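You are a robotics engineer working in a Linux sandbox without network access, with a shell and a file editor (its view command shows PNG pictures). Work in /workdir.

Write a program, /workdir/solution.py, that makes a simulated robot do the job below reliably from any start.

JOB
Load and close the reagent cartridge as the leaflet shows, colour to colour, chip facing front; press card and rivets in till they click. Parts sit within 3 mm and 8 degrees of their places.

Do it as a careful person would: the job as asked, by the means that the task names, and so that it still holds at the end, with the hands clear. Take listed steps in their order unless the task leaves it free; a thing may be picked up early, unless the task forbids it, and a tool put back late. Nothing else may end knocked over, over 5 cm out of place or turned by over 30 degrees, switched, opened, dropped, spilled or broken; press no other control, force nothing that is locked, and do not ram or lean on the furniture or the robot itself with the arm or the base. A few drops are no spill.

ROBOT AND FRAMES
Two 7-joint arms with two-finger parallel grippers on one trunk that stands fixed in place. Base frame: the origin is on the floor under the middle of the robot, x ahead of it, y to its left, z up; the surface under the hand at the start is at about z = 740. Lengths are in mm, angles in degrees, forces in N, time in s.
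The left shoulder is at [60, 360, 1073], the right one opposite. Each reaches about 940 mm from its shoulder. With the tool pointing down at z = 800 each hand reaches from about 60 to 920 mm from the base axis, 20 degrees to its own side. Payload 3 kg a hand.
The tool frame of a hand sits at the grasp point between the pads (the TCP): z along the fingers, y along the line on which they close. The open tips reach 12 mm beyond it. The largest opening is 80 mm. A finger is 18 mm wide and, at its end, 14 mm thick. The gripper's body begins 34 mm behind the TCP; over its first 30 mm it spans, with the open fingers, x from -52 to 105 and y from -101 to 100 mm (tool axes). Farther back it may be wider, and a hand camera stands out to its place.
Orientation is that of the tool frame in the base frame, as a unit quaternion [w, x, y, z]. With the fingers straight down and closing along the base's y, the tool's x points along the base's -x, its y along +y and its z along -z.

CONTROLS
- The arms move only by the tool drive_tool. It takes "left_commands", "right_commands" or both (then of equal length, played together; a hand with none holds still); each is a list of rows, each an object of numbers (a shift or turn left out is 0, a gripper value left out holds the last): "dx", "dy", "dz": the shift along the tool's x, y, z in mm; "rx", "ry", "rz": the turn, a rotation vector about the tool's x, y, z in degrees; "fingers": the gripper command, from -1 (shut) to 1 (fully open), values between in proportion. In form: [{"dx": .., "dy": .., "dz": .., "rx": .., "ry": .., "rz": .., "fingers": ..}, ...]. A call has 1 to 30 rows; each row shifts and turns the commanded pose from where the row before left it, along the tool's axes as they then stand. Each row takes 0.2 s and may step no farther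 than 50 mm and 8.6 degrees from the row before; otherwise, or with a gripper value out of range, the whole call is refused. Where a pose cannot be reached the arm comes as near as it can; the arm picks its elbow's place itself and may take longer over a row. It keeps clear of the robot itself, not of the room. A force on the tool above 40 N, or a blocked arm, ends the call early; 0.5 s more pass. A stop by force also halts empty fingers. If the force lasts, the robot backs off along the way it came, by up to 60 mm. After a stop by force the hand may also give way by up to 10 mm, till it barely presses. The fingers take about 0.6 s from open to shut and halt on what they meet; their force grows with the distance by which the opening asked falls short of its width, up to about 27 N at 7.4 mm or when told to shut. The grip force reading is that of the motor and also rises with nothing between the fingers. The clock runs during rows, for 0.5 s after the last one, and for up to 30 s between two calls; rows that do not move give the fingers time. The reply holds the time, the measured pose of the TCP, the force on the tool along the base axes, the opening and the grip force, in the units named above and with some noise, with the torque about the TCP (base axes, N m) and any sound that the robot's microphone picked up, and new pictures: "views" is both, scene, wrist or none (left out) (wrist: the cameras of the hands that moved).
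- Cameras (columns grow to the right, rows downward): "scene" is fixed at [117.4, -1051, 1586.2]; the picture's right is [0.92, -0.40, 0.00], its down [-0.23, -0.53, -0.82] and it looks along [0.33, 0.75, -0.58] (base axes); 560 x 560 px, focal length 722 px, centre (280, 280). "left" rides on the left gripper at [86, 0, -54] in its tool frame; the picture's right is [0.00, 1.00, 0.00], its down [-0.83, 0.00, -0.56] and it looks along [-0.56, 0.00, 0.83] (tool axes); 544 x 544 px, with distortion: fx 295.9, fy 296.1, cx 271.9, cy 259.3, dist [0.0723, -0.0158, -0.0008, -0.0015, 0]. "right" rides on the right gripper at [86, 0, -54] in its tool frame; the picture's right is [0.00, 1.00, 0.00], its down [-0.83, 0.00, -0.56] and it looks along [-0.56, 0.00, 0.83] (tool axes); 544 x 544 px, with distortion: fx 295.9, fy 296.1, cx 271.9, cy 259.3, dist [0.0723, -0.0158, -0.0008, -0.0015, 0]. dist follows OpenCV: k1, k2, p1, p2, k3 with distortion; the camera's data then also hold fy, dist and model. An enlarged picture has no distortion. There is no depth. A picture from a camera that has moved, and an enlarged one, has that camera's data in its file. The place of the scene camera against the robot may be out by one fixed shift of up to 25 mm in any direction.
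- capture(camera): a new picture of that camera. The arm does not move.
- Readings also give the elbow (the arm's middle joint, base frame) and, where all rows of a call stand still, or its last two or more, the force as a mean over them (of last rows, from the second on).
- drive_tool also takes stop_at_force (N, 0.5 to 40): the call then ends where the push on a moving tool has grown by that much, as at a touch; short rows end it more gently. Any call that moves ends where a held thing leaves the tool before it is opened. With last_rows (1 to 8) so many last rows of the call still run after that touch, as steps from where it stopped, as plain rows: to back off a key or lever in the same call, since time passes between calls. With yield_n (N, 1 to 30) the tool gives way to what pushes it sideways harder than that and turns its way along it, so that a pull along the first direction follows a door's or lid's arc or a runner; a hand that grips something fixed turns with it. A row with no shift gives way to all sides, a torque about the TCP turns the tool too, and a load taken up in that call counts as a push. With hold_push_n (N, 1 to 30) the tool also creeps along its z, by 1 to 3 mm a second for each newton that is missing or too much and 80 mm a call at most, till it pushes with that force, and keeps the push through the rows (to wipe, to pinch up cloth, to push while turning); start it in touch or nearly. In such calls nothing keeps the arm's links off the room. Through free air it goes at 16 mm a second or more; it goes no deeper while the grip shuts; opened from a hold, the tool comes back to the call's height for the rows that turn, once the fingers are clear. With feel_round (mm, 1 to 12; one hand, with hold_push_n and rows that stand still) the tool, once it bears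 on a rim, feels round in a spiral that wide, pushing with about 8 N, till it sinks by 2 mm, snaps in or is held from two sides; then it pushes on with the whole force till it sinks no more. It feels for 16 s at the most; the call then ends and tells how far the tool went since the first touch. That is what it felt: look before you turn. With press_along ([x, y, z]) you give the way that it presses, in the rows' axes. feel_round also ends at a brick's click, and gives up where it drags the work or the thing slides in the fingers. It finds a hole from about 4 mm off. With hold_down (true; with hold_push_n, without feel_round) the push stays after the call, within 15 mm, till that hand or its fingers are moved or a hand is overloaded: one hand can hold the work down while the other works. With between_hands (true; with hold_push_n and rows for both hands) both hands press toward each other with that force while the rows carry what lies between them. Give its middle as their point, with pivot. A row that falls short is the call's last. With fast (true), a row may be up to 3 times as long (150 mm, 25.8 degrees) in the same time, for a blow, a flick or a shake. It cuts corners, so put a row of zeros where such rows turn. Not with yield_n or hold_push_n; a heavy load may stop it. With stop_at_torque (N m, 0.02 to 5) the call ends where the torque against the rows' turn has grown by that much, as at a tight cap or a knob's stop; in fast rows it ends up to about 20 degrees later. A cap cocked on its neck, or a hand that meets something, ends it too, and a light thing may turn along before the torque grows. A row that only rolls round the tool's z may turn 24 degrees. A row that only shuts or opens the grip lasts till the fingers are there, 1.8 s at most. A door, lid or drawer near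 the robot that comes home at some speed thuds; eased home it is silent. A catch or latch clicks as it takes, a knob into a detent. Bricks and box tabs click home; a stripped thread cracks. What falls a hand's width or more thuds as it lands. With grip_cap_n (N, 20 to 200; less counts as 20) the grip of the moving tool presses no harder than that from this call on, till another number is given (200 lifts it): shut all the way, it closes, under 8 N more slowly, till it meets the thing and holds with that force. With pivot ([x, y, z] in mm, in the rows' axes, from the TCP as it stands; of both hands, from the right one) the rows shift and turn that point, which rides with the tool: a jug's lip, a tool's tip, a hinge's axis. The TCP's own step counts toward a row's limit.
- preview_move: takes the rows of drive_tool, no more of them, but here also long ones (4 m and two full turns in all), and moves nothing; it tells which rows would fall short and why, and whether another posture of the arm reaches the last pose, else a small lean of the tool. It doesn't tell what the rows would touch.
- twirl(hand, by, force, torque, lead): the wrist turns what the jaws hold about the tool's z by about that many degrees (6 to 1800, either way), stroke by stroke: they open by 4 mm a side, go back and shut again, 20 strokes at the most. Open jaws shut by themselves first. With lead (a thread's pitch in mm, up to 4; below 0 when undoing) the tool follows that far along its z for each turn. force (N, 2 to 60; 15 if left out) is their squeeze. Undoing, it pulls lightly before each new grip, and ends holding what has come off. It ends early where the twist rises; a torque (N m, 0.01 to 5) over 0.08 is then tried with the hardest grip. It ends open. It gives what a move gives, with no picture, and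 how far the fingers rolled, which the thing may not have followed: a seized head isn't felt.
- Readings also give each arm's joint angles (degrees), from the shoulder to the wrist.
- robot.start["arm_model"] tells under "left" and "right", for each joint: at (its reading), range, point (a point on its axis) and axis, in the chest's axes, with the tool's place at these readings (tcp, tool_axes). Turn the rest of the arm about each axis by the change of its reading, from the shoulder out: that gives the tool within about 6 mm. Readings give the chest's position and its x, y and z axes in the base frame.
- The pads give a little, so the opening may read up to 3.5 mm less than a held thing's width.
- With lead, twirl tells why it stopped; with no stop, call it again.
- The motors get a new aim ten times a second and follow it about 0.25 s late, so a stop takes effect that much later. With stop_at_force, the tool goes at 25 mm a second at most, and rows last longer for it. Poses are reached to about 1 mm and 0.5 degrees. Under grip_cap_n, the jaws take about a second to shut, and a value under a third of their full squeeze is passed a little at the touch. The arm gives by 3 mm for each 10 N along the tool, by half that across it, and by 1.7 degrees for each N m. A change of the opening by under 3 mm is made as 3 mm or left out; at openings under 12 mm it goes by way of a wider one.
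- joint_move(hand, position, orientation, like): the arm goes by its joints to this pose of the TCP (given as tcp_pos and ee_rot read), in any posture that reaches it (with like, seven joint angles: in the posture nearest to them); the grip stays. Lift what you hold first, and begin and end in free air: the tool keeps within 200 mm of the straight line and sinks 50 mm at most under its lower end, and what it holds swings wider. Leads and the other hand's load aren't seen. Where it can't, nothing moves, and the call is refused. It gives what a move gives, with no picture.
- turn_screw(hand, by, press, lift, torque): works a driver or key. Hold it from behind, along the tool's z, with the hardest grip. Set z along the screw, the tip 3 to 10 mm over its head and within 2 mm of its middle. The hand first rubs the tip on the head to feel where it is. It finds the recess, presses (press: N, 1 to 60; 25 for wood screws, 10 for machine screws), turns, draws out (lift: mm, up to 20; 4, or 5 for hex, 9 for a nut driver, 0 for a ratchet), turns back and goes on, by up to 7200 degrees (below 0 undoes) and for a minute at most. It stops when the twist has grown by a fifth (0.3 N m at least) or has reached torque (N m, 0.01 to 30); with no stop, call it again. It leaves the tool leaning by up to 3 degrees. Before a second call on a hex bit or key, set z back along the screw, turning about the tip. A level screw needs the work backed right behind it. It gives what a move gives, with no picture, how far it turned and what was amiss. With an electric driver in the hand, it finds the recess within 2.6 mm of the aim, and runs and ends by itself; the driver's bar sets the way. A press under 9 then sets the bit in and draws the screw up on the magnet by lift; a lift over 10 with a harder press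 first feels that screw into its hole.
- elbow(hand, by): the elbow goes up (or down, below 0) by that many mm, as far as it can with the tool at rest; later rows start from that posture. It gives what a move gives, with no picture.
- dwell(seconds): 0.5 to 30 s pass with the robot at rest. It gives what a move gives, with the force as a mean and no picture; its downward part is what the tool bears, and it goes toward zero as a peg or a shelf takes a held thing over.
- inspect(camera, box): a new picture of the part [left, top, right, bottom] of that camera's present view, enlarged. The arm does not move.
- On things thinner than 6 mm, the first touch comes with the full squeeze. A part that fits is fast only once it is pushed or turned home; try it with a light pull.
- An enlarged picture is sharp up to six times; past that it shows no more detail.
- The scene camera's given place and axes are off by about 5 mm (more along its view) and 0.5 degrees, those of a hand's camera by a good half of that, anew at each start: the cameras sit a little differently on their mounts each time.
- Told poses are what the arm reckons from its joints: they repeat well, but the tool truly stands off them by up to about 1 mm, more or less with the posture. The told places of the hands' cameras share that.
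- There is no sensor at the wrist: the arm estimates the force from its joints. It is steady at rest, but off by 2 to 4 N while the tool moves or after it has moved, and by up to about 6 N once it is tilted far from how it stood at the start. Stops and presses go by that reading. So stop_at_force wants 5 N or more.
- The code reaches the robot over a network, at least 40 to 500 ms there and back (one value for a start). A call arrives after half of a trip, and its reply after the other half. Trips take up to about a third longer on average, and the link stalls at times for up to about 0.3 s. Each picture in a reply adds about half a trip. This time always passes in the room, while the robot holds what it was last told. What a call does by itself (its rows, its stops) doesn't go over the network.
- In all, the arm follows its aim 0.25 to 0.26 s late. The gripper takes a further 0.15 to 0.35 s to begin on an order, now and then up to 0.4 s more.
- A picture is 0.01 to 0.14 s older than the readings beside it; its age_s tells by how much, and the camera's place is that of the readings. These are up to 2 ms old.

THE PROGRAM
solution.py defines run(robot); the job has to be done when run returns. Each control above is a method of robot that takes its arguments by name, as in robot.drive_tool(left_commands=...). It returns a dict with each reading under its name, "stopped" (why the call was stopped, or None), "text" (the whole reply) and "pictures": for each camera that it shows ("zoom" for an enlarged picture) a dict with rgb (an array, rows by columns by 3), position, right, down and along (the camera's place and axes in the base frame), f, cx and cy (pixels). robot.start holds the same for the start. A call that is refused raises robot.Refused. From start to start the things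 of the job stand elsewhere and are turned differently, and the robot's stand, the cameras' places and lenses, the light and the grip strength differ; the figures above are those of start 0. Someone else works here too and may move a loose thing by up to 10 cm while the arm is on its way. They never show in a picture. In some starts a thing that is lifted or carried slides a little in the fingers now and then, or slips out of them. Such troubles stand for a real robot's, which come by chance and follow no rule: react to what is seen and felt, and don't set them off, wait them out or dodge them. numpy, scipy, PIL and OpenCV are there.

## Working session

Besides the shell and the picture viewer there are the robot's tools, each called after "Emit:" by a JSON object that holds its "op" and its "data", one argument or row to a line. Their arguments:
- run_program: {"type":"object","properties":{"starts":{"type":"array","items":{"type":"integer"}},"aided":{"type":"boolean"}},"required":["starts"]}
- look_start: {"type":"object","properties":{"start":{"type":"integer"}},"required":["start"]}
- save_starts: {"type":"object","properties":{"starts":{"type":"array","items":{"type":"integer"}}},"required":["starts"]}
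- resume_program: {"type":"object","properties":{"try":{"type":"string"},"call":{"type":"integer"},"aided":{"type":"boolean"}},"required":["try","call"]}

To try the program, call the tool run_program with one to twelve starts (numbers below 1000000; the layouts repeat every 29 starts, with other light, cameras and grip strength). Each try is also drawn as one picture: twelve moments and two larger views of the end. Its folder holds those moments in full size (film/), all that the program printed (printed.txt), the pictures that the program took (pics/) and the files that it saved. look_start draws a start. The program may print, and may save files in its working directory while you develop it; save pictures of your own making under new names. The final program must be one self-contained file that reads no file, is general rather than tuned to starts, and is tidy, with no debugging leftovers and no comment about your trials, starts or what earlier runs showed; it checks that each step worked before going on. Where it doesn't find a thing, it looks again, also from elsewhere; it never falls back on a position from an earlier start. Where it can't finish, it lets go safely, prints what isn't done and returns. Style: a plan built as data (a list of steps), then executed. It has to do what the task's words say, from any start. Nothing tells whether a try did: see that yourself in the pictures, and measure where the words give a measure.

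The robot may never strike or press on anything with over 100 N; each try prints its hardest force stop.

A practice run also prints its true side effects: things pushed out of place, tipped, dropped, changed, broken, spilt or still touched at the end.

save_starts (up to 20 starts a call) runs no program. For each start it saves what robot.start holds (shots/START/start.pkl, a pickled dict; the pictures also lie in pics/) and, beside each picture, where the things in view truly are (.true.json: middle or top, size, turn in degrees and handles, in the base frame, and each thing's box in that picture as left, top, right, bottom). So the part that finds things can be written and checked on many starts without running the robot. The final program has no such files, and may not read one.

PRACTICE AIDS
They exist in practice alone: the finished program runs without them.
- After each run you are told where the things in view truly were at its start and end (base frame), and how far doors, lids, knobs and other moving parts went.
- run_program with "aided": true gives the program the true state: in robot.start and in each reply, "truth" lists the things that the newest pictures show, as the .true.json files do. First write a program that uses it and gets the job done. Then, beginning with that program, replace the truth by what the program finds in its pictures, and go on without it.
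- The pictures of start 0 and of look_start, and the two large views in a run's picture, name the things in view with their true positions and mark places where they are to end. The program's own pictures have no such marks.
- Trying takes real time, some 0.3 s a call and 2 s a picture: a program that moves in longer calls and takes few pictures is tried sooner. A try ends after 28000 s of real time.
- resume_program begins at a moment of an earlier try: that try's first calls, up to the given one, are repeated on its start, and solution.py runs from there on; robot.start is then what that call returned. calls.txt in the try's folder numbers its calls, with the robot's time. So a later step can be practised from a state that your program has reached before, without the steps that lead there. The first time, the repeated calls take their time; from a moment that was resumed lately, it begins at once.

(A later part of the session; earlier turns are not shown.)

```bash
cd /workdir && cat src/h_search.py src/i_watch.py src/m_run.py
```

```text
# ---------------------------------------------------------------- finding the parts

def doubled_slopes(tones):
    """The slopes of a colour picture as complex numbers, squared so that rising and falling edges are alike."""
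    across, down = (cv2.Sobel(tones, cv2.CV_32F, *order, scale=1 / 8) for order in ((1, 0), (0, 1)))
    return ((across + 1j * down) ** 2).sum(2)


@cache
def sketch(shape, *sight):
    """A sparse outline of the shape as it looks from about that direction."""
    return shape.outline(np.eye(4), shape.centre + 260 * unit(np.array(sight)), 1.8 * shape.spacing)[:2]


def footprint(picture, height):
    """The corner and the size of the level patch at that height which the picture covers."""
    rays = np.c_[(np.array([[0, 0], [0, 1], [1, 0], [1, 1]]) * picture.size - picture.middle) / picture.f, np.ones(4)]
    rays = rays @ picture.camera[:3, :3].T
    rays[:, 2] = np.minimum(rays[:, 2], -0.55 * norm(rays, axis=1))
    level = turn("z", heading(picture.camera[:3, 0]))
    corners = moved(inv(level), picture.eye + rays * (height - picture.eye[2]) / rays[:, 2:])
    return level @ pose(corners.min(0)), np.ptp(corners, axis=0)[:2].astype(int)


class EdgeMap:
    """A picture laid on a level patch, in cells of a millimetre: how clear an edge is in each of eight directions."""

    def __init__(self, picture, plane, size):
        self.picture, self.plane, self.size = picture, plane, size
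        self.eye = moved(inv(plane), picture.eye)
        x, y = (np.arange(2 * side) / 2 - 0.25 for side in self.size)
        points = moved(self.plane, np.stack(np.meshgrid(x, y, [0.0]), -1)[:, :, 0])
        tones = sample(picture.tones, picture.project(points)[0])
        fine, soft = (doubled_slopes(cv2.GaussianBlur(tones, (0, 0), blur)) for blur in (0.6, 2.5))
        sharp = np.maximum(abs(fine) ** 0.5 - abs(soft) ** 0.5, 0)
        strength = sharp ** 2 / (sharp ** 2 + (0.6 + picture.grain) ** 2)
        self.shown = picture.shows(points)[::2, ::2]
        layers = []
        for direction in np.arange(8) * np.pi / 4:
            layer = (strength * ((1 + np.cos(np.angle(fine) - direction)) / 2) ** 6).astype("f4")
            layer = cv2.blur(cv2.dilate(layer, np.ones((5, 5))), (3, 3))[::2, ::2]
            layers.append(np.pad(np.where(self.shown, layer, 0.25), 1, constant_values=0.25))
        self.layers = (255 * np.array(layers)).astype("u1")

    def scores(self, layers, shape, attitude, xs, ys):
        """How well the shape's outline meets edges with the shape at each place of a small grid."""
        middle = np.array([xs.mean(), ys.mean(), 0])
        eye = self.eye
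        sight = np.rint(7 * unit(eye - middle - moved(attitude, shape.centre)) @ attitude[:3, :3])
        points, normals = sketch(shape, *sight.tolist())
        points, normals = moved(attitude, points) + middle, normals @ attitude[:3, :3].T
        stretch = (eye[2] / (eye[2] - points[:, 2]))[:, None]
        columns, rows = (
            np.rint(eye[axis] + (points[:, [axis]] + places - middle[axis] - eye[axis]) * stretch + 1).astype("i4")
            .clip(0, self.size[axis] + 1) for axis, places in enumerate((xs, ys)))
        layer = np.rint(heading(normals.T) / 22.5).astype("i4") % 8
        rows = (layer[:, None] * layers.shape[1] + rows) * layers.shape[2]
        return layers.ravel().take(rows[:, :, None] + columns[:, None]).sum(0, dtype="i4") / (255 * len(points))


def peaks(maps, shape, attitudes, step):
    """The places where maps of one patch together show the shape in one of the attitudes: (score, pose), best first."""
    layers = [np.array([cv2.dilate(layer, np.ones((step - 1, step - 1))) for layer in edges.layers]) for edges in maps]
    xs, ys = (np.arange(0, side, step) for side in maps[0].size)
    best, which = np.zeros((len(ys), len(xs)), "f4"), np.zeros((len(ys), len(xs)), int)
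    for top, left in itertools.product(range(0, len(ys), 40), range(0, len(xs), 40)):
        tile = rows, columns = slice(top, top + 40), slice(left, left + 40)
        if any(edges.shown[::step, ::step][tile].any() for edges in maps):
            scores = sum(np.array([edges.scores(own, shape, attitude, xs[columns], ys[rows]) for attitude in attitudes], "f4")
                         for edges, own in zip(maps, layers)) / len(maps)
            best[tile], which[tile] = scores.max(0), scores.argmax(0)
    places = np.argwhere((best >= cv2.dilate(best, np.ones((7, 7)))) & (best > 0.36))
    return best_first((float(best[row, column]), maps[0].plane @ shift(xs[column], ys[row]) @ attitudes[which[row, column]])
                      for row, column in places)


def best_first(scored):
    return sorted(scored, key=lambda pair: -pair[0])


def resting(shape, attitude):
    """The pose of the shape in that attitude, on the plane z = 0 and with its middle over the origin."""
    middle = moved(attitude, shape.centre)
    return shift(-middle[0], -middle[1], -moved(attitude, shape.corners)[:, 2].min()) @ attitude


def headings(kind, attitude):
    """The part at rest in that attitude, turned in steps through all headings that look different."""
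    lean = norm(attitude[:2, 2])
    span = 360 * lean if not kind.symmetry else 360 if lean > 0.01 else kind.symmetry
    count = max(1, round(span * kind.shape.radius / (110 * kind.step)))
    return [turn("z", span * index / count) @ resting(kind.shape, attitude) for index in range(count)]


def paints(shape, matrix, pictures, others):
    """For each painted solid, its colour just inside its outline; None where no picture shows it."""
    seen = [[] for _ in shape.solids]
    for picture in pictures:
        points, normals, owners = picture.outline(shape, matrix, others)
        for index, colours in enumerate(seen):
            inner = (points - 1.8 * normals)[owners == index]
            if len(inner) > 3:
                colours.extend(sample(picture.rgb, picture.project(inner)[0][None])[0])
    return [np.median(colours, axis=0) if colours else None for colours in seen]


def painted_right(shape, colours):
    tests = {"light": lambda colour: colour.mean() > 55 and norm(chroma(colour)) < 0.65,
             "dark": lambda colour: colour.mean() < 105 and np.ptp(colour) < 28,
             "green": lambda colour: 10 < colour[1] - colour[0] < 4 * (colour[1] - colour[2] - 2),
             "vivid": lambda colour: norm(chroma(colour)) > 0.6}
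    return all(tests[solid.paint](colour) for solid, colour in zip(shape.solids, colours)
               if solid.paint in tests and colour is not None)


def vial_tint(matrix, pictures, others):
    """The cap's colour as a share of that of the white body beside it, which has the same light; None if unseen."""
    sides, shares = circle(24), []
    cap, body = moved(matrix, 9 * sides + 48 * UP), moved(matrix, 8 * sides + 35 * UP)
    for picture in pictures:
        seen = (sides @ matrix[:3, :3].T * unit(picture.eye - cap)).sum(1) > 0.3
        for points in (cap, body):
            seen &= picture.shows(points) & ~hidden(points, picture.eye, others + picture.fingers)
        above, below = (sample(picture.rgb, picture.project(points)[0][None])[0] + 15.0 for points in (cap, body))
        shares.extend((above / below)[seen])
    return np.median(shares, axis=0) if len(shares) > 3 else None


def colour_gap(part, colour, tint):
    """How unlike a cap is to that of the part, in units of what light and camera do to it. The tint tells more."""
    if colour is None:
        return np.inf
    a, b = (np.log(np.add(rgb, 15)) for rgb in (colour, CAP_COLOURS[part.colour]))
    plain = norm([(a[0] - a[1] - b[0] + b[1]) / 0.1, (a[2] - a[1] - b[2] + b[1]) / 0.2, (a.max() - b.max()) / 0.25])
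    return plain if tint is None else min(plain + 2.5, norm(tint - CAP_TINTS[part.colour]) / 0.05)


def overlap(shape, matrix, solids):
    """The share of the shape that lies well inside any of the solids."""
    points = moved(matrix, shape.centre + 0.7 * (shape.skin[::3] - shape.centre))
    inside = np.zeros(len(points), bool)
    for solid in solids:
        if norm(solid.centre - points[0]) < solid.radius + 2 * shape.radius:
            normals, offsets = solid.faces
            inside |= (points @ normals.T - offsets).max(1) < 0
    return inside.mean()


def examine(kind, guess, pictures, others, least=0.0):
    """Fit a part near the guess in those pictures that show it; of its look-alike attitudes, the best comes first."""
    shape = kind.shape
    pictures = [picture for picture in pictures if picture.shows(moved(guess, shape.centre), -shape.radius)]
    first = fit(shape, guess, pictures, spread([5, 5, 4], [4, 4, 8]), others, (3 + kind.step, 3, 1.5, 0.8), slack=0.6)
    if first.quality < least:
        return [first]
    middle = pose(shape.centre)
    fits = [fit(shape, first.pose @ middle @ change @ inv(middle), pictures, spread([3] * 3, [4] * 3), others,
                (3, 1.5, 0.8), slack=0.6) for change in kind.lookalikes]
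    return sorted(fits, key=lambda result: -result.evidence)


def holed_guesses(bench, missing):
    """The poses in which the parts may stand in a rack, or part way in their seats."""
    return ([bench.board @ holder for holder in missing[0].kind.holders]
            + [raised(bench.frame @ part.seat, height)
               for part in missing if part.trace is not None for height in (0, 6, 14, 28)])


def resting_guesses(bench, kind, rest, maps):
    """Poses near which an edge map shows a part in that attitude, on something that can bear it; the best first."""
    shape, solids = kind.shape, bench.obstacles()
    attitudes, found = headings(kind, rest), []
    for edges in maps:
        eye, level = edges.picture.eye, edges.plane[2, 3]
        for score, guess in peaks([edges], shape, attitudes, kind.step)[:20]:
            middle = moved(guess, shape.centre)
            step = bench.floor(middle, solids) - level
            if abs(step) < 10 and painted_right(shape, paints(shape, guess, [edges.picture], [])):
                found.append((score, pose((eye - middle) * step / (eye[2] - middle[2])) @ guess))
    return [guess for _, guess in best_first(found) if overlap(shape, guess, solids) <= 0.3]


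def leaning_guesses(bench, part, pictures):
    """Poses about where the part was lost, at any height and lean, on which the pictures agree; the best first."""
    kind, shape, solids = part.kind, part.shape, bench.obstacles()
    side = 120 * kind.step if kind is not COVERS else 480
    corner = moved(part.trace, shape.centre)[:2] - side / 2
    maps = [EdgeMap(picture, shift(*corner, bench.frame[2, 3] + WELL_TOP), (side, side)) for picture in pictures]
    attitudes = np.array([attitude for lean in kind.leans for attitude in headings(kind, lean)])
    found = [peak for height in range(-6, 67, 3 * kind.step)
             for peak in peaks(maps, shape, raised(attitudes, height - WELL_TOP), kind.step)[:25]]
    return (guess for _, guess in best_first(found) if painted_right(shape, paints(shape, guess, pictures, solids)))


def distinct(shape, sightings):
    """Of sightings that overlap, only the best."""
    chosen = []
    for fits, colours in sorted(sightings, key=lambda sighting: -sighting[0][0].quality):
        if overlap(shape, fits[0].pose, [solid for other, _ in chosen for solid in shape.at(other[0].pose)]) < 0.2:
            chosen.append((fits, colours))
    return chosen


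def sight(bench, missing, pictures, batches):
    """Try batches of guesses till enough things look like the missing parts: for each, its fits and its colours."""
    kind, furniture, loose, sightings = missing[0].kind, bench.furniture(), bench.loose(), []
    shape = kind.shape
    for batch in batches:
        tried = []
        for guess in batch:
            others = loose + [solid for fits, _ in sightings if fits[0].quality > 0.66 for solid in shape.at(fits[0].pose)]
            if overlap(shape, guess, others) > 0.3 or any(np.all(np.less(gap(guess, other), (4, 20))) for other in tried):
                continue
            tried.append(guess)
            fits = examine(kind, guess, pictures, furniture + others, least=0.35)
            best = fits[0]
            if best.quality > 0.5 and best.shown.sum() > 0.6 and (best.shown > 0.15).sum() > 1:
                colours = paints(shape, best.pose, pictures, furniture + others)
                if painted_right(shape, colours) and overlap(shape, best.pose, loose) < 0.2:
                    sightings = distinct(shape, sightings + [(fits, colours)])
            if len(tried) >= 10 + 5 * len(missing):
                break
        if sum(fits[0].quality > 0.66 for fits, _ in sightings) >= len(missing):
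            break
    return sightings


def identify(bench, missing, pictures, batches):
    """Give the missing parts, all of one kind, the poses of what is sighted; tells which of them are in doubt."""
    sightings = sight(bench, missing, pictures, batches)
    costs, doubtful = np.zeros((len(missing), len(sightings))), []
    for column, (fits, colours) in enumerate(sightings):
        tint = vial_tint(fits[0].pose, pictures, bench.obstacles()) if missing[0].kind is VIALS else None
        for row, part in enumerate(missing):
            mismatch = colour_gap(part, colours[1], tint) if part.colour else 0
            if mismatch < 7 and fits[0].quality - 0.03 * mismatch > 0.5:
                costs[row, column] = mismatch ** 2 / 4 - 30 * fits[0].quality
    for row, column in zip(*linear_sum_assignment(costs)):
        if costs[row, column] < 0:
            best, *rivals = sightings[column][0]
            missing[row].pose = best.pose
            if best.quality < 0.6 or rivals and best.evidence - rivals[0].evidence < 25:
                doubtful.append(missing[row])
    return doubtful


def find_parts(bench, pictures, levels=(-4,)):
    """Search the pictures for the parts whose place is not known, at rest on those heights; tells which are in doubt."""
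    maps = [EdgeMap(picture, *footprint(picture, bench.frame[2, 3] + level)) for picture in pictures for level in levels]
    doubtful = []
    for kind in KINDS:
        missing = [part for part in bench.parts if part.kind is kind and part.pose is None]
        if missing:
            batches = (resting_guesses(bench, kind, rest, maps) for rest in kind.rests)
            doubtful += identify(bench, missing, pictures, itertools.chain([holed_guesses(bench, missing)], batches))
    return doubtful


# ---------------------------------------------------------------- keeping track of the parts

SURVEY = np.array([(u, -170) for u in range(-420, 381, 160)] + [(u, 35) for u in range(380, -421, -160)])
AROUND = np.array([(-90, -90), (90, -90), (90, 90), (-90, 90)])
LEVELS = (-4, 18, 35, 62)


def scan(bench, places, rolls=(-55, 55), radius=125, distance=270, **more):
    """Pictures of each place (base axes) from different sides."""
    pictures = []
    for index, place in enumerate(places):
        for roll in rolls[::(-1) ** index]:
            with suppress(Trouble):
                pictures.append(bench.look(place, radius, roll, distance, **more))
    return pictures


def review(bench, pictures):
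    """Count those loose parts as lost that the pictures should show and do not."""
    for part in bench.parts:
        if part.pose is not None and not bench.is_seated(part):
            near = [picture for picture in pictures if picture.shows(part.middle)]
            result = fit(part.shape, part.pose, near, spread([3] * 3, [3] * 3), bench.obstacles(part), slack=0.6)
            if result.shown.sum() > 0.8 and result.quality < 0.4:
                part.lose()


def make_sure(bench, part):
    """Tell by a closer look whether a part is there and which way round; a tie goes to the least turn since it was lost."""
    def merit(result):
        return result.evidence - (gap(result.pose, part.trace)[1] / 15 if part.trace is not None else 0)

    pictures = scan(bench, [part.middle], (-35, 35), part.shape.radius + 15, 200 + part.shape.radius, slant=42)
    best = max(examine(part.kind, part.pose, pictures, bench.obstacles(part)), key=merit)
    if best.shown.sum() > 0.5:
        part.pose = best.pose if best.quality > 0.5 else None


def sweep_over(bench, places, rolls):
    """Look at the places (bench axes) for all parts that are lost."""
    fresh = scan(bench, [bench.point(u, np.clip(v, -260, 110), 15) for u, v in places], rolls)
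    bench.album = bench.album[-10:] + fresh
    review(bench, fresh)
    for part in find_parts(bench, bench.album, LEVELS):
        make_sure(bench, part)


def look_closely(bench, part):
    """Look from all sides at where a part was lost, for it may lean on something or stick in it."""
    pictures = scan(bench, [bench.point(*last_seen(bench, part), WELL_TOP)], (-130, -45, 45, 130), 90 + part.shape.radius)
    if len(pictures) > 1 and identify(bench, [part], pictures, [leaning_guesses(bench, part, pictures)]):
        make_sure(bench, part)


def last_seen(bench, part):
    return bench.local(moved(part.trace, part.shape.centre))[:2]


def search(bench, wanted):
    """Look for the lost ones of the wanted parts: where they were last, round about, then everywhere."""
    bench.album = []
    for part in wanted:
        for places in (np.zeros((1, 2)), AROUND):
            if part.pose is None and part.trace is not None:
                sweep_over(bench, last_seen(bench, part) + places, (-55, 55))
        if part.pose is None and part.trace is not None:
            look_closely(bench, part)
    for places, rolls in ((SURVEY + (80, 45), (-80, 25)), (SURVEY * (1.3, 1.2), (-20, 85))):
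        if any(part.pose is None for part in wanted):
            sweep_over(bench, places, rolls)


def survey(bench):
    """Look over the whole bench."""
    pictures = scan(bench, [bench.point(u, v, 15) for u, v in SURVEY])
    bench.board = fit(FIXTURES, bench.frame, pictures, spread([2, 2, 0.1], [0.02, 0.02, 0.6]), pivot=np.zeros(3)).pose
    leaflet = find_leaflet(bench, bench.album + pictures)
    if leaflet is not None:
        bench.leaflet = leaflet
    for part in find_parts(bench, pictures):
        make_sure(bench, part)
    search(bench, bench.parts)


def spot_check(bench, part, arm, prior):
    """Bring the part's pose up to date by a picture from where the hand is; tells by how much it was out."""
    picture = arm.picture(part.middle, part.shape.radius + 20)
    result = fit(part.shape, part.pose, [picture], prior, bench.obstacles(part), (5, 3, 1.5, 0.8), slack=0.05)
    if result.shown[0] < 0.2:
        return 0.0
    if result.found[0] < 0.42:
        part.lose()
        raise Trouble(f"the {part.name} does not show where it should be")
    before, part.pose = part.middle, result.pose
    return norm(part.middle - before)


def inspect_seats(bench, parts):
    """Look at the cartridge from three sides and measure it and the parts in it anew."""
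    pictures = scan(bench, [bench.point(0, 0, 55)], (-75, 0, 75), 135, 220, arm=bench.hands[0])
    result = fit(CARTRIDGE, bench.frame, pictures, spread([2, 2, 0.5], [0.1, 0.1, 1]), bench.loose(), (2, 1, 0.6))
    if result.quality > 0.5:
        bench.frame = bench.hands[0].frame = result.pose
    for part in parts:
        if part.pose is not None:
            result = fit(part.shape, part.pose, pictures, spread([2, 2, 4], [3] * 3), bench.obstacles(part))
            if result.quality > 0.42:
                part.pose = result.pose
            elif result.shown.sum() > 0.3:
                part.lose()


# ---------------------------------------------------------------- the job

def is_done(bench, part):
    return bench.is_seated(part) and (part.clicked or not part.kind.catch)


def awaits_click(bench, part):
    aside, above, turned_by = bench.misfit(part)
    return bool(part.kind.catch) and aside < 6 and above < part.kind.catch + 5 and turned_by < 12


@contextmanager
def attempt(bench):
    """After a mishap, say what it was and leave the hand ready to go on."""
    try:
        yield
    except Trouble as trouble:
        print(f"Trying again: {trouble}.")
        recover(bench)


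def clear_back(bench):
    """Bring forward what lies behind the cartridge, while a hand can still reach over it."""
    for part in bench.parts:
        with attempt(bench):
            if part.pose is not None and abs(bench.local(part.middle)[0]) < 130 and bench.local(part.middle)[1] > 55:
                move = plan_move(bench, part, may_seat=False)
                if move:
                    carry_out(bench, move)


def load(bench, *parts):
    """Bring the parts into their seats, going on from whatever is found after a mishap."""
    for _ in range(10 + 4 * len(parts)):
        with attempt(bench):
            search(bench, parts)
            left = [part for part in parts if part.pose is not None and not is_done(bench, part)]
            if not left:
                break
            unpressed = [part for part in left if awaits_click(bench, part)]
            if unpressed:
                press_home(bench, unpressed[0])
            else:
                move = next_move(bench, left)
                (drag if move.drags else carry_out)(bench, move)
    for part in parts:
        if not is_done(bench, part):
            raise Trouble(f"the {part.name} is {'nowhere to be seen' if part.pose is None else 'not in its seat'}")


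def check(bench, *parts):
    """Look the parts over, and put right those that are not in their seats."""
    inspect_seats(bench, parts)
    load(bench, *parts)


def clear_hands(bench):
    for arm in bench.arms:
        bench.park(arm)


TANK_NAMES = [f"{colour} tank" for colour in BAYS]
VIAL_NAMES = [f"{colour} vial" for colour in WELLS]
RIVET_NAMES = [f"{corner} rivet" for corner in POSTS]
PLAN = [
    ("find the cartridge", set_up, []),
    ("find the parts", survey, []),
    ("clear the space behind the cartridge", clear_back, []),
    ("load the tanks", load, TANK_NAMES),
    ("load the back row of vials", load, VIAL_NAMES[:4]),
    ("load the front row of vials", load, VIAL_NAMES[4:]),
    ("press in the card and load the tube", load, ["chip card", "library tube"]),
    ("check the load", check, [*TANK_NAMES, *VIAL_NAMES, "chip card", "library tube"]),
    ("put on the cover", load, ["cover"]),
    ("press in the rivets", load, RIVET_NAMES),
    ("check the cover and the rivets", check, ["cover", *RIVET_NAMES]),
    ("take the hands away", clear_hands, []),
]


def run(robot):
    parts = {part.name: part for part in make_parts()}
    bench = Bench(robot, list(parts.values()))
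    for number, (title, action, names) in enumerate(PLAN):
        try:
            action(bench, *[parts[name] for name in names])
        except (Trouble, robot.Refused) as trouble:
            print(f"Stopped: {trouble}. Not done: {'; '.join(step[0] for step in PLAN[number:])}.")
            with suppress(Trouble, robot.Refused):
                recover(bench)
                clear_hands(bench)
            return
        print(f"Done: {title}.")
```

```bash
cd /workdir && cat src/j_plan.py src/k_handle.py
```

```text
# ---------------------------------------------------------------- choosing grips

HOVER = 65.0         # how far above its grip the hand waits and looks
ONE_HALT = 18.0      # what it counts that a part will have to be set down and taken once more


@dataclass
class Move:
    """One hand takes a part at the start pose and lets go of it at the goal (poses of the part, base axes)."""
    cost: float
    part: Part
    arm: Arm
    grip: Grip
    start: np.ndarray
    goal: np.ndarray
    seats: bool = False
    drags: bool = False
    held: np.ndarray = None      # the tool's pose in the part's axes, as last measured


def alike(kind, matrix):
    """The poses in which the part looks as it does in this one; a round one that lies has its x axis up."""
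    first = 0 if kind.symmetry or abs(matrix[2, 2]) > 0.999 else heading(matrix[2, :2])
    step = kind.symmetry or (15 if abs(matrix[2, 2]) > 0.8 else 360)
    return np.array([matrix @ turn("z", first + spin) for spin in range(0, 360, step)])


def grounded(bench, part):
    """The part's pose, settled on what bears it, which takes the small errors out of its measured height and tilt.

    One that sticks in a hole is left as it was measured.
    """
    shape = part.shape
    for holder in [*part.kind.holders, raised(part.seat, part.kind.catch)]:
        away = bench.local(part.middle) - moved(holder, shape.centre)
        if norm(away) < 5:
            return raised(part.pose, -away[2])
    middle = moved(part.pose, shape.skin.mean(0))
    levers = moved(part.pose, np.r_[shape.skin, shape.corners]) - middle
    points = middle + levers - 1.5 * unit(levers * [1, 1, 0])
    tops = np.array([solid.top(points[:, :2]) for solid in bench.obstacles(part)])
    if (tops.max(0) > points[:, 2] + 4.5).mean() > 0.02:
        return part.pose
    gaps = points[:, 2] - np.where(tops < points[:, 2] + 4.5, tops, 0).max(0, initial=0)
    for sway in (0.12, 0):
        rest = linprog([1, 0, 0], np.c_[-np.ones(len(gaps)), -levers[:, 1], levers[:, 0]], gaps,
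                       bounds=[(-4, 5), (-sway, sway), (-sway, sway)])
        if rest.success and rest.x[0] > -3.9 and abs(rest.x[1:]).max() < 0.11:
            return nudged(part.pose, np.r_[0, 0, rest.x, 0], middle)
    return part.pose


def least_opening(hold, tools):
    """How far the fingers must open to come straight down round the part."""
    return hold.width and min(hold.width + 5 + 45 * abs(tools[..., 2, 1]).max(), 80)


def holds(bench, poses, choices, obstacles):
    """For each choice of (arm, grip) that fits any of the part's poses among the obstacles: the cost with each."""
    tightness = {}
    for hold in dict.fromkeys(hold for _, hold in choices):
        tools = poses @ hold.tool
        heel = abs(tools[:, 2, 1])
        level = (tools[:, 2, 2] < -0.25) & (heel < np.clip(heel.min() + 0.05, 0.24, 0.6))
        tightness[hold] = np.where(level, 3 * heel, np.inf)
        if level.any():
            points, needs = hand_skin(least_opening(hold, tools[level]))
            tightness[hold][level] += crowding(carried(tools[level], points), needs, obstacles)
    found = {}
    for arm in bench.hands:
        own = [hold for other, hold in choices if other is arm]
        costs = np.reshape([tightness[hold] for hold in own], (len(own), len(poses)))
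        fits = np.isfinite(costs)
        if fits.any():
            tools = np.array([poses @ hold.tool for hold in own])[fits]
            costs[fits] += bench.effort(arm, np.r_[tools, raised(tools, HOVER)], obstacles).reshape(2, -1).max(0)
            found.update({(arm, hold): row for hold, row in zip(own, costs) if np.isfinite(row).any()})
    return found


def best_of(found, poses):
    """For each choice, its least cost and the pose that goes with it."""
    return {choice: (costs.min(), poses[costs.argmin()]) for choice, costs in found.items() if costs.min() < np.inf}


def dislike(part, arm, hold):
    return hold.penalty + 0.4 * arm.parked + 0.5 * part.mishaps.count((arm, hold)) ** 2


def joined(part, starts, goals, **more):
    """The cheapest move with a choice that fits at both ends, or None."""
    return cheapest(Move(starts[choice][0] + cost + dislike(part, *choice), part, *choice, starts[choice][1], goal, **more)
                    for choice, (cost, goal) in goals.items() if choice in starts)


def cheapest(moves):
    return min(filter(None, moves), key=lambda move: move.cost, default=None)


def free_spots(bench, part):
    """A few points far apart on which the part can be set down with room about it."""
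    grid = np.array(list(itertools.product(range(-440, 441, 20), range(-200, 61, 20), [-100.0])))
    points = moved(bench.frame, grid)
    room = np.min([solid.clearance(points) for solid in bench.obstacles(part) if solid.high[2] > bench.frame[2, 3] + 2], 0)
    inward = -MAT.clearance(grid)
    room[abs(inward) < part.shape.radius + 12] = 0
    points[:, 2] = bench.frame[2, 3] - MAT_THICKNESS * (inward < 0)
    merit, spots = np.minimum(room, 90) + 15 * (inward > 0), []
    while len(spots) < 7 and room.max() > part.shape.radius + 15:
        spots.append(points[np.where(room > part.shape.radius + 15, merit, -1).argmax()])
        room[norm(points - spots[-1], axis=1) < 120] = 0
    return spots


def halts(bench, part):
    """The places where the part can be left on its way: the poses that it may have there, and what that costs."""
    turns = np.array([turn("z", yaw) for yaw in range(0, 360, 20)])
    start = (part.trace if part.pose is None else part.pose)[:3, 3]
    return [(pose(spot) @ turns @ resting(part.shape, stance),
             3 + (norm(spot - start) + norm(spot - bench.frame[:3, 3])) / 500)
            for spot in free_spots(bench, part) for stance in part.kind.stances]


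def seat_goals(bench, part, choices):
    """For the choices that can put the part into its seat, the cost and the pose.

    The slot also holds the card back to front, so that the next grip can turn it round.
    """
    poses, extra = alike(part.kind, raised(bench.frame @ part.seat, part.kind.catch)), 0
    if part.kind is CARDS:
        poses, extra = np.r_[poses, poses @ turn("z", 180)], np.array([0, 6])
    found = holds(bench, poses, choices, bench.obstacles(part))
    return best_of({choice: costs + extra for choice, costs in found.items()}, poses)


def all_choices(bench, part):
    return list(itertools.product(bench.hands, part.kind.grips))


def plan_onward(bench, part, starts, may_seat=True, must_gain=False):
    """The best move from those starts: into the seat, or else to a place from which the next grip leads on."""
    moves = [joined(part, starts, seat_goals(bench, part, starts), seats=True) if may_seat else None]
    if moves[0] and moves[0].cost < 7:
        return moves[0]
    obstacles, choices = bench.obstacles(part), all_choices(bench, part)
    remaining = {(arm, hold): ONE_HALT for arm, hold in choices if hold.penalty < 1}
    remaining.update({choice: cost for choice, (cost, _) in seat_goals(bench, part, choices).items()})
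    present = min(cost + dislike(part, *choice) + remaining.get(choice, 2 * ONE_HALT) for choice, (cost, _) in starts.items())
    for poses, cost in halts(bench, part):
        drops, topples = holds(bench, poses, starts, obstacles), poses[0, 2, 2] < -0.1
        onward = np.full(len(poses), (1.5 if topples else 3) * ONE_HALT)
        if drops and not topples:
            for choice, costs in holds(bench, poses, remaining, obstacles).items():
                onward = np.minimum(onward, costs + choice[1].penalty + remaining[choice])
        if must_gain:
            onward[onward > present - 3] = np.inf
        moves.append(joined(part, starts, best_of({choice: row + cost + onward for choice, row in drops.items()}, poses)))
    return cheapest(moves)


def starts_for(bench, part, *without):
    """The ways to take the part where it is, were those other parts gone."""
    poses = alike(part.kind, grounded(bench, part))
    obstacles = bench.obstacles(part, *without) + part.shape.at(poses[0])
    return best_of(holds(bench, poses, all_choices(bench, part), obstacles), poses)


def plan_move(bench, part, may_seat=True):
    starts = starts_for(bench, part)
    return plan_onward(bench, part, starts, may_seat, must_gain=may_seat) if starts else None


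def plan_room(bench, part):
    """A move that takes away a neighbour for which the fingers cannot get at the part."""
    near = [other for other in bench.parts
            if other is not part and other.kind.stances and other.pose is not None and not bench.is_seated(other)]
    near = sorted(near, key=lambda other: norm(other.middle - part.middle))[:5]
    for count in range(len(near) + 1):
        if starts_for(bench, part, *near[:count]):
            return plan_move(bench, near[count - 1], may_seat=False) if count else None
    return None


def plan_drag(bench, part):
    """A move that draws a part out of a tight or far place, with the shut fingertips on its top."""
    start, obstacles = grounded(bench, part), bench.obstacles(part)
    points = moved(start, part.shape.skin)
    top = points[points[:, 2] > points[:, 2].max() - 1].mean(0)
    ways = np.concatenate([length * circle(16) @ bench.frame[:3, :3].T for length in (16, 32, 50, 80, 130)])
    swept = np.concatenate([points + share * ways[:, None] for share in np.arange(1, 6) / 5], axis=1)
    stuck, bumps = (np.isinf(crowding(swept, -2.0, solids)) for solids in (bench.furniture(), bench.loose(part)))
    costs = 7 + 8 * part.dragged + norm(ways, axis=1) * (1 / 30 + 0.4 * bumps + 1.5 * stuck)
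    sound = (costs < costs.min() + 30) & (bench.local(top + 1.5 * ways)[:, 1] > min(-245, bench.local(top)[1]))
    ways, costs = ways[sound], costs[sound]
    touches = [(0, 0), (0, -7), (0, 7), (15, 5), (25, -9), (45, -9), (65, -9), (-25, 9)]
    spot = inv(start) @ pose(top, bench.frame[:3, :3])
    tips = [Grip(spot @ turn("z", yaw) @ turn("y", lean) @ FINGERS_DOWN @ shift(-x, -y, -12), 0, norm([lean / 2, x, y]) / 10)
            for lean, x in touches for y in (0, -10, 10) for yaw in np.arange(0, 360, 22.5)]
    starts = best_of(holds(bench, start[None], list(itertools.product(bench.hands, tips)), obstacles), start[None])
    starts = dict(sorted(starts.items(), key=lambda item: item[1][0] + item[0][1].penalty)[:8])
    if not starts or not len(ways):
        return None
    poses = np.array([pose(way) @ start for way in ways])
    onward = 12 + norm(poses[:, :3, 3] - (500, 0, TABLE_HEIGHT), axis=1) / 20 - norm(top - (500, 0, TABLE_HEIGHT)) / 20
    for spin in inv(start) @ alike(part.kind, start)[:2]:
        found = holds(bench, poses @ spin, all_choices(bench, part), obstacles)
        onward = np.min([onward, *[costs + 3 * hold.penalty for (_, hold), costs in found.items()]], axis=0)
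    goals = {choice: row + costs + onward for choice, row in holds(bench, poses, starts, obstacles).items()}
    return joined(part, starts, best_of(goals, poses), drags=True)


def next_move(bench, parts):
    """A move that brings one of the parts on, the first if it is easy; failing that, one that makes room."""
    moves = []
    for part in parts:
        moves.append(plan_move(bench, part))
        if moves[-1] and moves[-1].cost < 5:
            return moves[-1]
    move = cheapest(moves)
    if move and len(move.part.mishaps) > 1 and abs(move.start[2, 2]) < 0.5:
        return cheapest([move, plan_drag(bench, move.part)])
    move = move or next(filter(None, (plan(bench, part) for plan in (plan_room, plan_drag) for part in parts)), None)
    if move is None:
        parts[0].lose()
        raise Trouble(f"no grip fits on the {parts[0].name}")
    return move


# ---------------------------------------------------------------- handling the parts

def is_holding(arm, hold):
    return arm.is_loaded and 0.4 * hold.width < arm.width < hold.width + 4


def open_round(bench, move, tool, most):
    """Open the fingers as wide as there is room for round the part, by that much more than the least at most."""
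    openings = least_opening(move.grip, tool) + np.arange(0, most + 1, 3)
    obstacles = bench.obstacles()
    costs = [crowding(carried(tool[None], points), needs, obstacles)[0] for points, needs in map(hand_skin, openings)]
    move.arm.set_opening(openings[np.argmin(costs)])


def pick(bench, move):
    """Take the part, having made sure that it is still there."""
    part, arm, hold = move.part, move.arm, move.grip
    part.pose = move.start
    open_round(bench, move, part.pose @ hold.tool, 9)
    bench.travel(arm, raised(part.pose @ hold.tool, HOVER))
    if spot_check(bench, part, arm, spread([4, 4, 0.6], [1, 1, 5])) > 3.5:
        raise Trouble(f"the {part.name} has shifted")
    move.start, move.held = part.pose, hold.tool
    tool = part.pose @ hold.tool
    arm.drive(raised(tool, HOVER - 10))
    if arm.feel(tool) > 2.5:
        part.lose()
        part.mishaps.append((arm, hold))
        raise Trouble(f"the fingers met something on their way to the {part.name}")
    arm.set_opening(0)
    part.lose()
    arm.drive(raised(arm.aim, MARGIN), step=8)
    if not is_holding(arm, hold):
        raise Trouble(f"the fingers are {arm.width:.0f} mm apart where the {part.name} should be between them")


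def load_of(move):
    """Points on the held part, in tool axes."""
    return moved(inv(move.held), move.part.shape.skin)


def measure_grip(move, picture):
    """The tool's pose in the axes of the part that it holds, as the picture shows it; None if it does not."""
    shape, tool = move.part.shape, picture.tool
    expected, pads = tool @ inv(move.held), moved(move.held, (0, 0, 3))
    if picture.opening < move.grip.width - 2:
        squash = move.held @ np.diag([1, max(picture.opening / move.grip.width, 0.85), 1, 1]) @ inv(move.held)
        shape = Shape(shape.at(squash), shape.marks, shape.spacing)

    def fitted(guess, shifts, turns):
        return fit(shape, guess, [picture], spread(shifts, turns, tool[:3, :3]), slack=0.05, pivot=pads)

    best = fitted(expected, [0.8, 0.3, 0.6], [0.6, 1, 0.6])
    shifted = norm(moved(best.pose, pads) - moved(expected, pads)) > 1.6
    if shifted or best.quality < 0.66:
        starts = [tool @ shift(z=slide) @ turn("y", swing) @ inv(move.held)
                  for slide, swing in itertools.product((0, 6, 12), (0, -14, 14))]
        loose = max((fitted(start, [4, 0.5, 4], [1, 8, 1]) for start in starts), key=lambda result: result.quality)
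        best = loose if loose.quality > best.quality + 0.1 * (not shifted) else best
    return inv(best.pose) @ tool if best.quality > 0.45 else None


def measure_seat(bench, move, picture):
    """The cartridge's pose as the picture shows it round the seat; the arm's own reckoning counts as well."""
    part, arm = move.part, move.arm
    others = part.shape.at(picture.tool @ inv(move.held))
    shape, others = (BORES, others) if part.kind is RIVETS else (CARTRIDGE, others + bench.loose())
    result = fit(shape, arm.frame, [picture], spread([2, 2, 0.4], [0.1, 0.1, 0.4]), others, (4, 2, 0.7),
                 slack=0.05, pivot=part.seat[:3, 3])
    return result.pose if result.found[0] > 0.55 else arm.frame


def aim(bench, move):
    """Carry the part to above its goal and measure both; tells whether the grip is still as planned."""
    part, arm = move.part, move.arm
    foot = moved(move.goal, part.shape.corners)[:, 2].min()
    tool = raised(move.goal @ move.held, bench.point(0, 0, POST_TOP)[2] - foot if move.seats else 0)
    if move.seats:
        tool = pose(-36 * tool[:3, 2] * [1, 1, 0]) @ tool
    bench.travel(arm, raised(tool, MARGIN), load_of(move))
    middle, goal = (moved(matrix, part.shape.centre) for matrix in (arm.pose @ inv(move.held), move.goal))
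    picture = arm.picture(0.7 * middle + 0.3 * goal, part.shape.radius + 38)
    held = measure_grip(move, picture)
    if held is None:
        return not move.seats
    move.held = held
    if np.any(np.greater(gap(held, move.grip.tool), (2.5, 4))):
        move.grip = Grip(held, move.grip.width)
        return False
    if move.seats:
        move.goal = measure_seat(bench, move, picture) @ inv(bench.frame) @ move.goal
    return True


def lower(bench, move):
    """Bring the part down to its goal, feeling for the hole if it meets a rim; tells whether it got there."""
    arm, kind, tool = move.arm, move.part.kind, move.goal @ move.held
    above, deep_enough = raised(tool, arm.aim[2, 3] - tool[2, 3]), tool[2, 3] + (1.8 + kind.catch / 2 if move.seats else 3)
    arm.drive(above, None)
    arm.heard_click = False
    arm.feel(tool, step=2.5)
    for options in ({}, {"feel_round": 3}):
        if arm.pose[2, 3] > deep_enough and is_holding(arm, move.grip) and move.seats:
            arm.press(10, rows=4, **options)
    if arm.pose[2, 3] < deep_enough:
        return True
    arm.rise(above[2, 3])
    return False


def push_in(arm):
    """Push till there is a click, harder if need be."""
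    for force in (16, 24, 30):
        if not arm.heard_click:
            arm.press(force)


def let_go(bench, move):
    """Open the fingers, draw them up, and see how the part stands. A card that has had a fall is looked at first."""
    part, arm = move.part, move.arm
    in_doubt = part.kind is CARDS and (part.mishaps or move.grip.width > 10 or move.goal[:3, 0] @ bench.frame[:3, 0] < 0)
    if part.kind is CARDS and not in_doubt:
        push_in(arm)
    part.pose, part.clicked = arm.pose @ inv(move.held), arm.heard_click
    open_round(bench, move, arm.pose, 3)
    arm.rise(arm.pose[2, 3] + HOVER)
    if move.seats and not in_doubt:
        arm.drive(None)
        part.pose = raised(move.goal, -part.kind.catch * part.clicked)
        spot_check(bench, part, arm, spread([1.5, 1.5, 0.05 if part.clicked else 4], [2] * 3))
    else:
        part.lose()
        search(bench, [part])


def carry_out(bench, move):
    """Make a move. If the part will not go where it should, it is set down elsewhere."""
    bench.move = move
    pick(bench, move)
    for count in range(6):
        if aim(bench, move) and lower(bench, move):
            return let_go(bench, move)
        other = plan_onward(bench, move.part, {(move.arm, move.grip): (0, move.start)}, may_seat=count < 2)
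        if other is None or not is_holding(move.arm, move.grip):
            break
        move.goal, move.seats = other.goal, other.seats
    raise Trouble(f"the {move.part.name} did not go where it should")


def recover(bench):
    """Leave the hand empty and clear after a move went wrong; what it still holds goes back where it was."""
    move, bench.move = bench.move, None
    if move is None:
        return
    part, arm = move.part, move.arm
    part.mishaps.append((arm, move.grip))
    if part.pose is None and move.held is not None and arm.opening == 0:
        with suppress(Trouble):
            if arm.is_loaded:
                bench.travel(arm, raised(move.start @ move.held, 25), load_of(move))
        if arm.is_loaded:
            arm.feel(raised(arm.aim, TABLE_HEIGHT - arm.aim[2, 3]), step=3)
        arm.set_opening(arm.width + 7)
        part.trace = arm.pose @ inv(move.held)
    arm.rise(max(arm.pose[2, 3] + 20, CRUISE_HEIGHT + 20))


def drag(bench, move):
    """Lay the shut fingertips lightly on the part and draw it along."""
    part, arm = move.part, move.arm
    bench.move, part.pose = move, move.start
    part.dragged += 1
    arm.set_opening(0)
    bench.travel(arm, raised(part.pose @ move.grip.tool, 50))
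    if spot_check(bench, part, arm, spread([4, 4, 0.6], [1, 1, 5])) > 3.5:
        raise Trouble(f"the {part.name} has shifted")
    short = arm.feel(raised(part.pose @ move.grip.tool, -5), force=6, step=2.5)
    pressing = raised(arm.aim, -min(short, 2.5))
    arm.drive(pressing, pose(move.goal[:3, 3] - move.start[:3, 3]) @ pressing, step=3, stop_at_force=22.0)
    arm.rise(arm.pose[2, 3] + 50)
    part.pose = move.goal
    part.lose()
    search(bench, [part])


def press_home(bench, part):
    """Press on the part's top with shut fingertips till it clicks."""
    tips = Grip(shift(z=part.shape.corners[:, 2].max() + 12) @ FINGERS_DOWN, 0)
    poses = np.array([bench.frame @ part.seat @ turn("z", spin) for spin in range(0, 360, 30)])
    found = best_of(holds(bench, poses, [(arm, tips) for arm in bench.hands], bench.obstacles(part)), poses)
    move = joined(part, found, found)
    if move is None:
        raise Trouble(f"no hand can press on the {part.name}")
    bench.move, arm = move, move.arm
    arm.set_opening(0)
    bench.travel(arm, raised(move.goal @ tips.tool, 50))
    spot_check(bench, part, arm, spread([2, 2, 2], [3] * 3))
    tool = pose(moved(part.pose, tips.tool[:3, 3]), arm.aim[:3, :3])
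    arm.drive(raised(tool, 10))
    arm.heard_click = False
    arm.feel(raised(tool, -2), step=2)
    push_in(arm)
    proud = arm.pose[2, 3] - (move.goal @ tips.tool)[2, 3]
    part.clicked = arm.heard_click or abs(proud) < 1.8
    arm.rise(tool[2, 3] + 50)
    arm.drive(None)
    part.pose = raised(part.pose, proud * (not part.clicked) - bench.misfit(part)[1])
    spot_check(bench, part, arm, spread([1.5, 1.5, 0.05], [2] * 3))
    if not arm.heard_click:
        part.trace = part.pose
        make_sure(bench, part)
```

```bash
cd /workdir && for s in 30 37 86 33 43 19; do echo "== $s"; grep -E "DROP|FAILED|CLOSELY" runs/029_start$s/trace.txt | cut -c1-130 | head -24; done
```

```text
== 30
  85 DROP teal tank 20/25 [-93.6  14.7 108.8]
 119 CLOSELY teal tank [-93.2  34.5  25.3] t49.5
 143 DROP black tank 11/19 [-72.6  53.3 105.5]
 177 DROP cream tank 35/40 [-48.3  12.7 103.5]
 211 CLOSELY cream tank [-53.9  12.7  29.3] t21.8
 329 DROP blue vial 13/16 [ 12.4 -26.8 102.9]
 358 DROP pink vial 18/22 [ 68.1 -25.5 104.6]
 388 DROP chip card 8/18 [-99.6 -99.6  51.7]
 636 FAILED the chip card is nowhere to be seen
 688 CLOSELY teal tank None
 720 CLOSELY black tank [-45.2  28.8   3.5] t1.8
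 756 CLOSELY cream tank [-103.1   37.8   39.5] t90.5
 789 CLOSELY red vial None
 817 CLOSELY orange vial [ 75.3 -12.8   5.2] t0.4
 845 CLOSELY yellow vial None
 873 CLOSELY green vial [77.7 40.   5.1] t1.7
 901 CLOSELY purple vial [ 18.6 -10.8   5.2] t0.1
 931 CLOSELY pink vial [ 46.7 -11.9   5.2] t0.2
 959 CLOSELY brown vial None
1136 CLOSELY orange vial None
1271 CLOSELY teal tank None
1300 CLOSELY red vial None
1328 CLOSELY orange vial None
1356 CLOSELY yellow vial None
== 37
 120 DROP cream tank 14/23 [-71.6  -1.7 106. ]
 135 DROP library tube 7/11 [-239.8   39.7   35.1]
 200 DROP red vial 12/21 [ 52.1 -69.4  75.8]
 296 DROP blue vial 6/16 [ 80.1 -76.6  61.4]
 359 DROP brown vial 20/25 [ 96.4 -26.9 106.1]
 389 CLOSELY brown vial None
 487 FAILED the brown vial is nowhere to be seen
 497 DROP chip card 14/17 [-41.5 -39.3  94. ]
 535 CLOSELY chip card [-33.9 -37.5  31. ] t50.1
 613 DROP cover 9/15 [-1.  -0.2 94.9]
 643 CLOSELY cover [  0.8 -79.4  33.5] t41.9
== 86
 152 DROP cream tank 15/23 [-48.7  12.2 104.9]
 303 DROP chip card 11/17 [-42.3 -38.2  95.5]
 321 DROP library tube 22/28 [-88.  -36.3  99. ]
 459 FAILED the chip card is nowhere to be seen
 490 DROP front left rivet 15/27 [-158.9 -113.3   45.5]
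 563 DROP front right rivet 14/17 [  60.  -159.4   22.8]
== 33
 105 DROP teal tank 9/19 [-139.9   -2.1  110.3]
 135 DROP black tank 10/19 [-79.1  13.7 107.8]
 168 DROP cream tank 21/27 [-38.7  13.8 105.6]
 235 DROP orange vial 9/19 [ 75.9 -75.4  81. ]
 436 DROP pink vial 15/27 [ 161.4 -159.8   46.1]
 480 DROP chip card 11/17 [-42.  -39.   94.8]
 498 DROP library tube 8/17 [-100.5 -108.3   68.9]
 713 FAILED the library tube is not in its seat
 728 DROP cover 7/15 [  5.3 -76.6  91.1]
 758 DROP back left rivet 14/30 [-160.3  -78.8   41.1]
 852 DROP back right rivet 5/9 [-300.2   -0.    22.2]
== 43
 119 DROP teal tank 16/24 [-436.3  -37.9   40.7]
 133 DROP teal tank 10/22 [-429.2  -34.9   39.3]
 277 DROP purple vial 16/21 [ 39.5 -27.2 106. ]
 360 DROP chip card 9/17 [-65.8 -84.2  77.4]
 390 CLOSELY chip card None
 503 DROP library tube 7/13 [-87.6 -36.7  99.1]
 707 CLOSELY chip card [-32.3 -37.9  58.5] t147.0
 744 CLOSELY chip card None
 874 CLOSELY chip card None
 975 FAILED the chip card is nowhere to be seen
 992 DROP cover 7/15 [ -3.4 -76.2  92.4]
1287 FAILED the cover is not in its seat
1295 DROP front left rivet 14/24 [ -61.2 -183.2   27.8]
1379 DROP back left rivet 20/27 [  99.1 -180.2   30.9]
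1644 FAILED the front right rivet is not in its seat
== 19
 189 DROP teal tank 17/22 [-94.1  15.1 108.8]
 222 DROP black tank 11/19 [-72.   19.8 105.5]
 288 DROP red vial 14/21 [ 17.  -15.7  97.8]
 407 DROP brown vial 18/23 [ 96.3 -26.9 105.5]
 436 DROP chip card 12/17 [-41.1 -38.4  94.5]
 454 DROP library tube 3/10 [-103.9  -67.3   93.1]
 601 DROP cover 7/15 [  8.3 -75.9  92. ]
 632 DROP front right rivet 28/41 [ 153.1 -144.5   37.3]
 724 DROP back left rivet 5/13 [ -80.4 -186.5   27.5]
```

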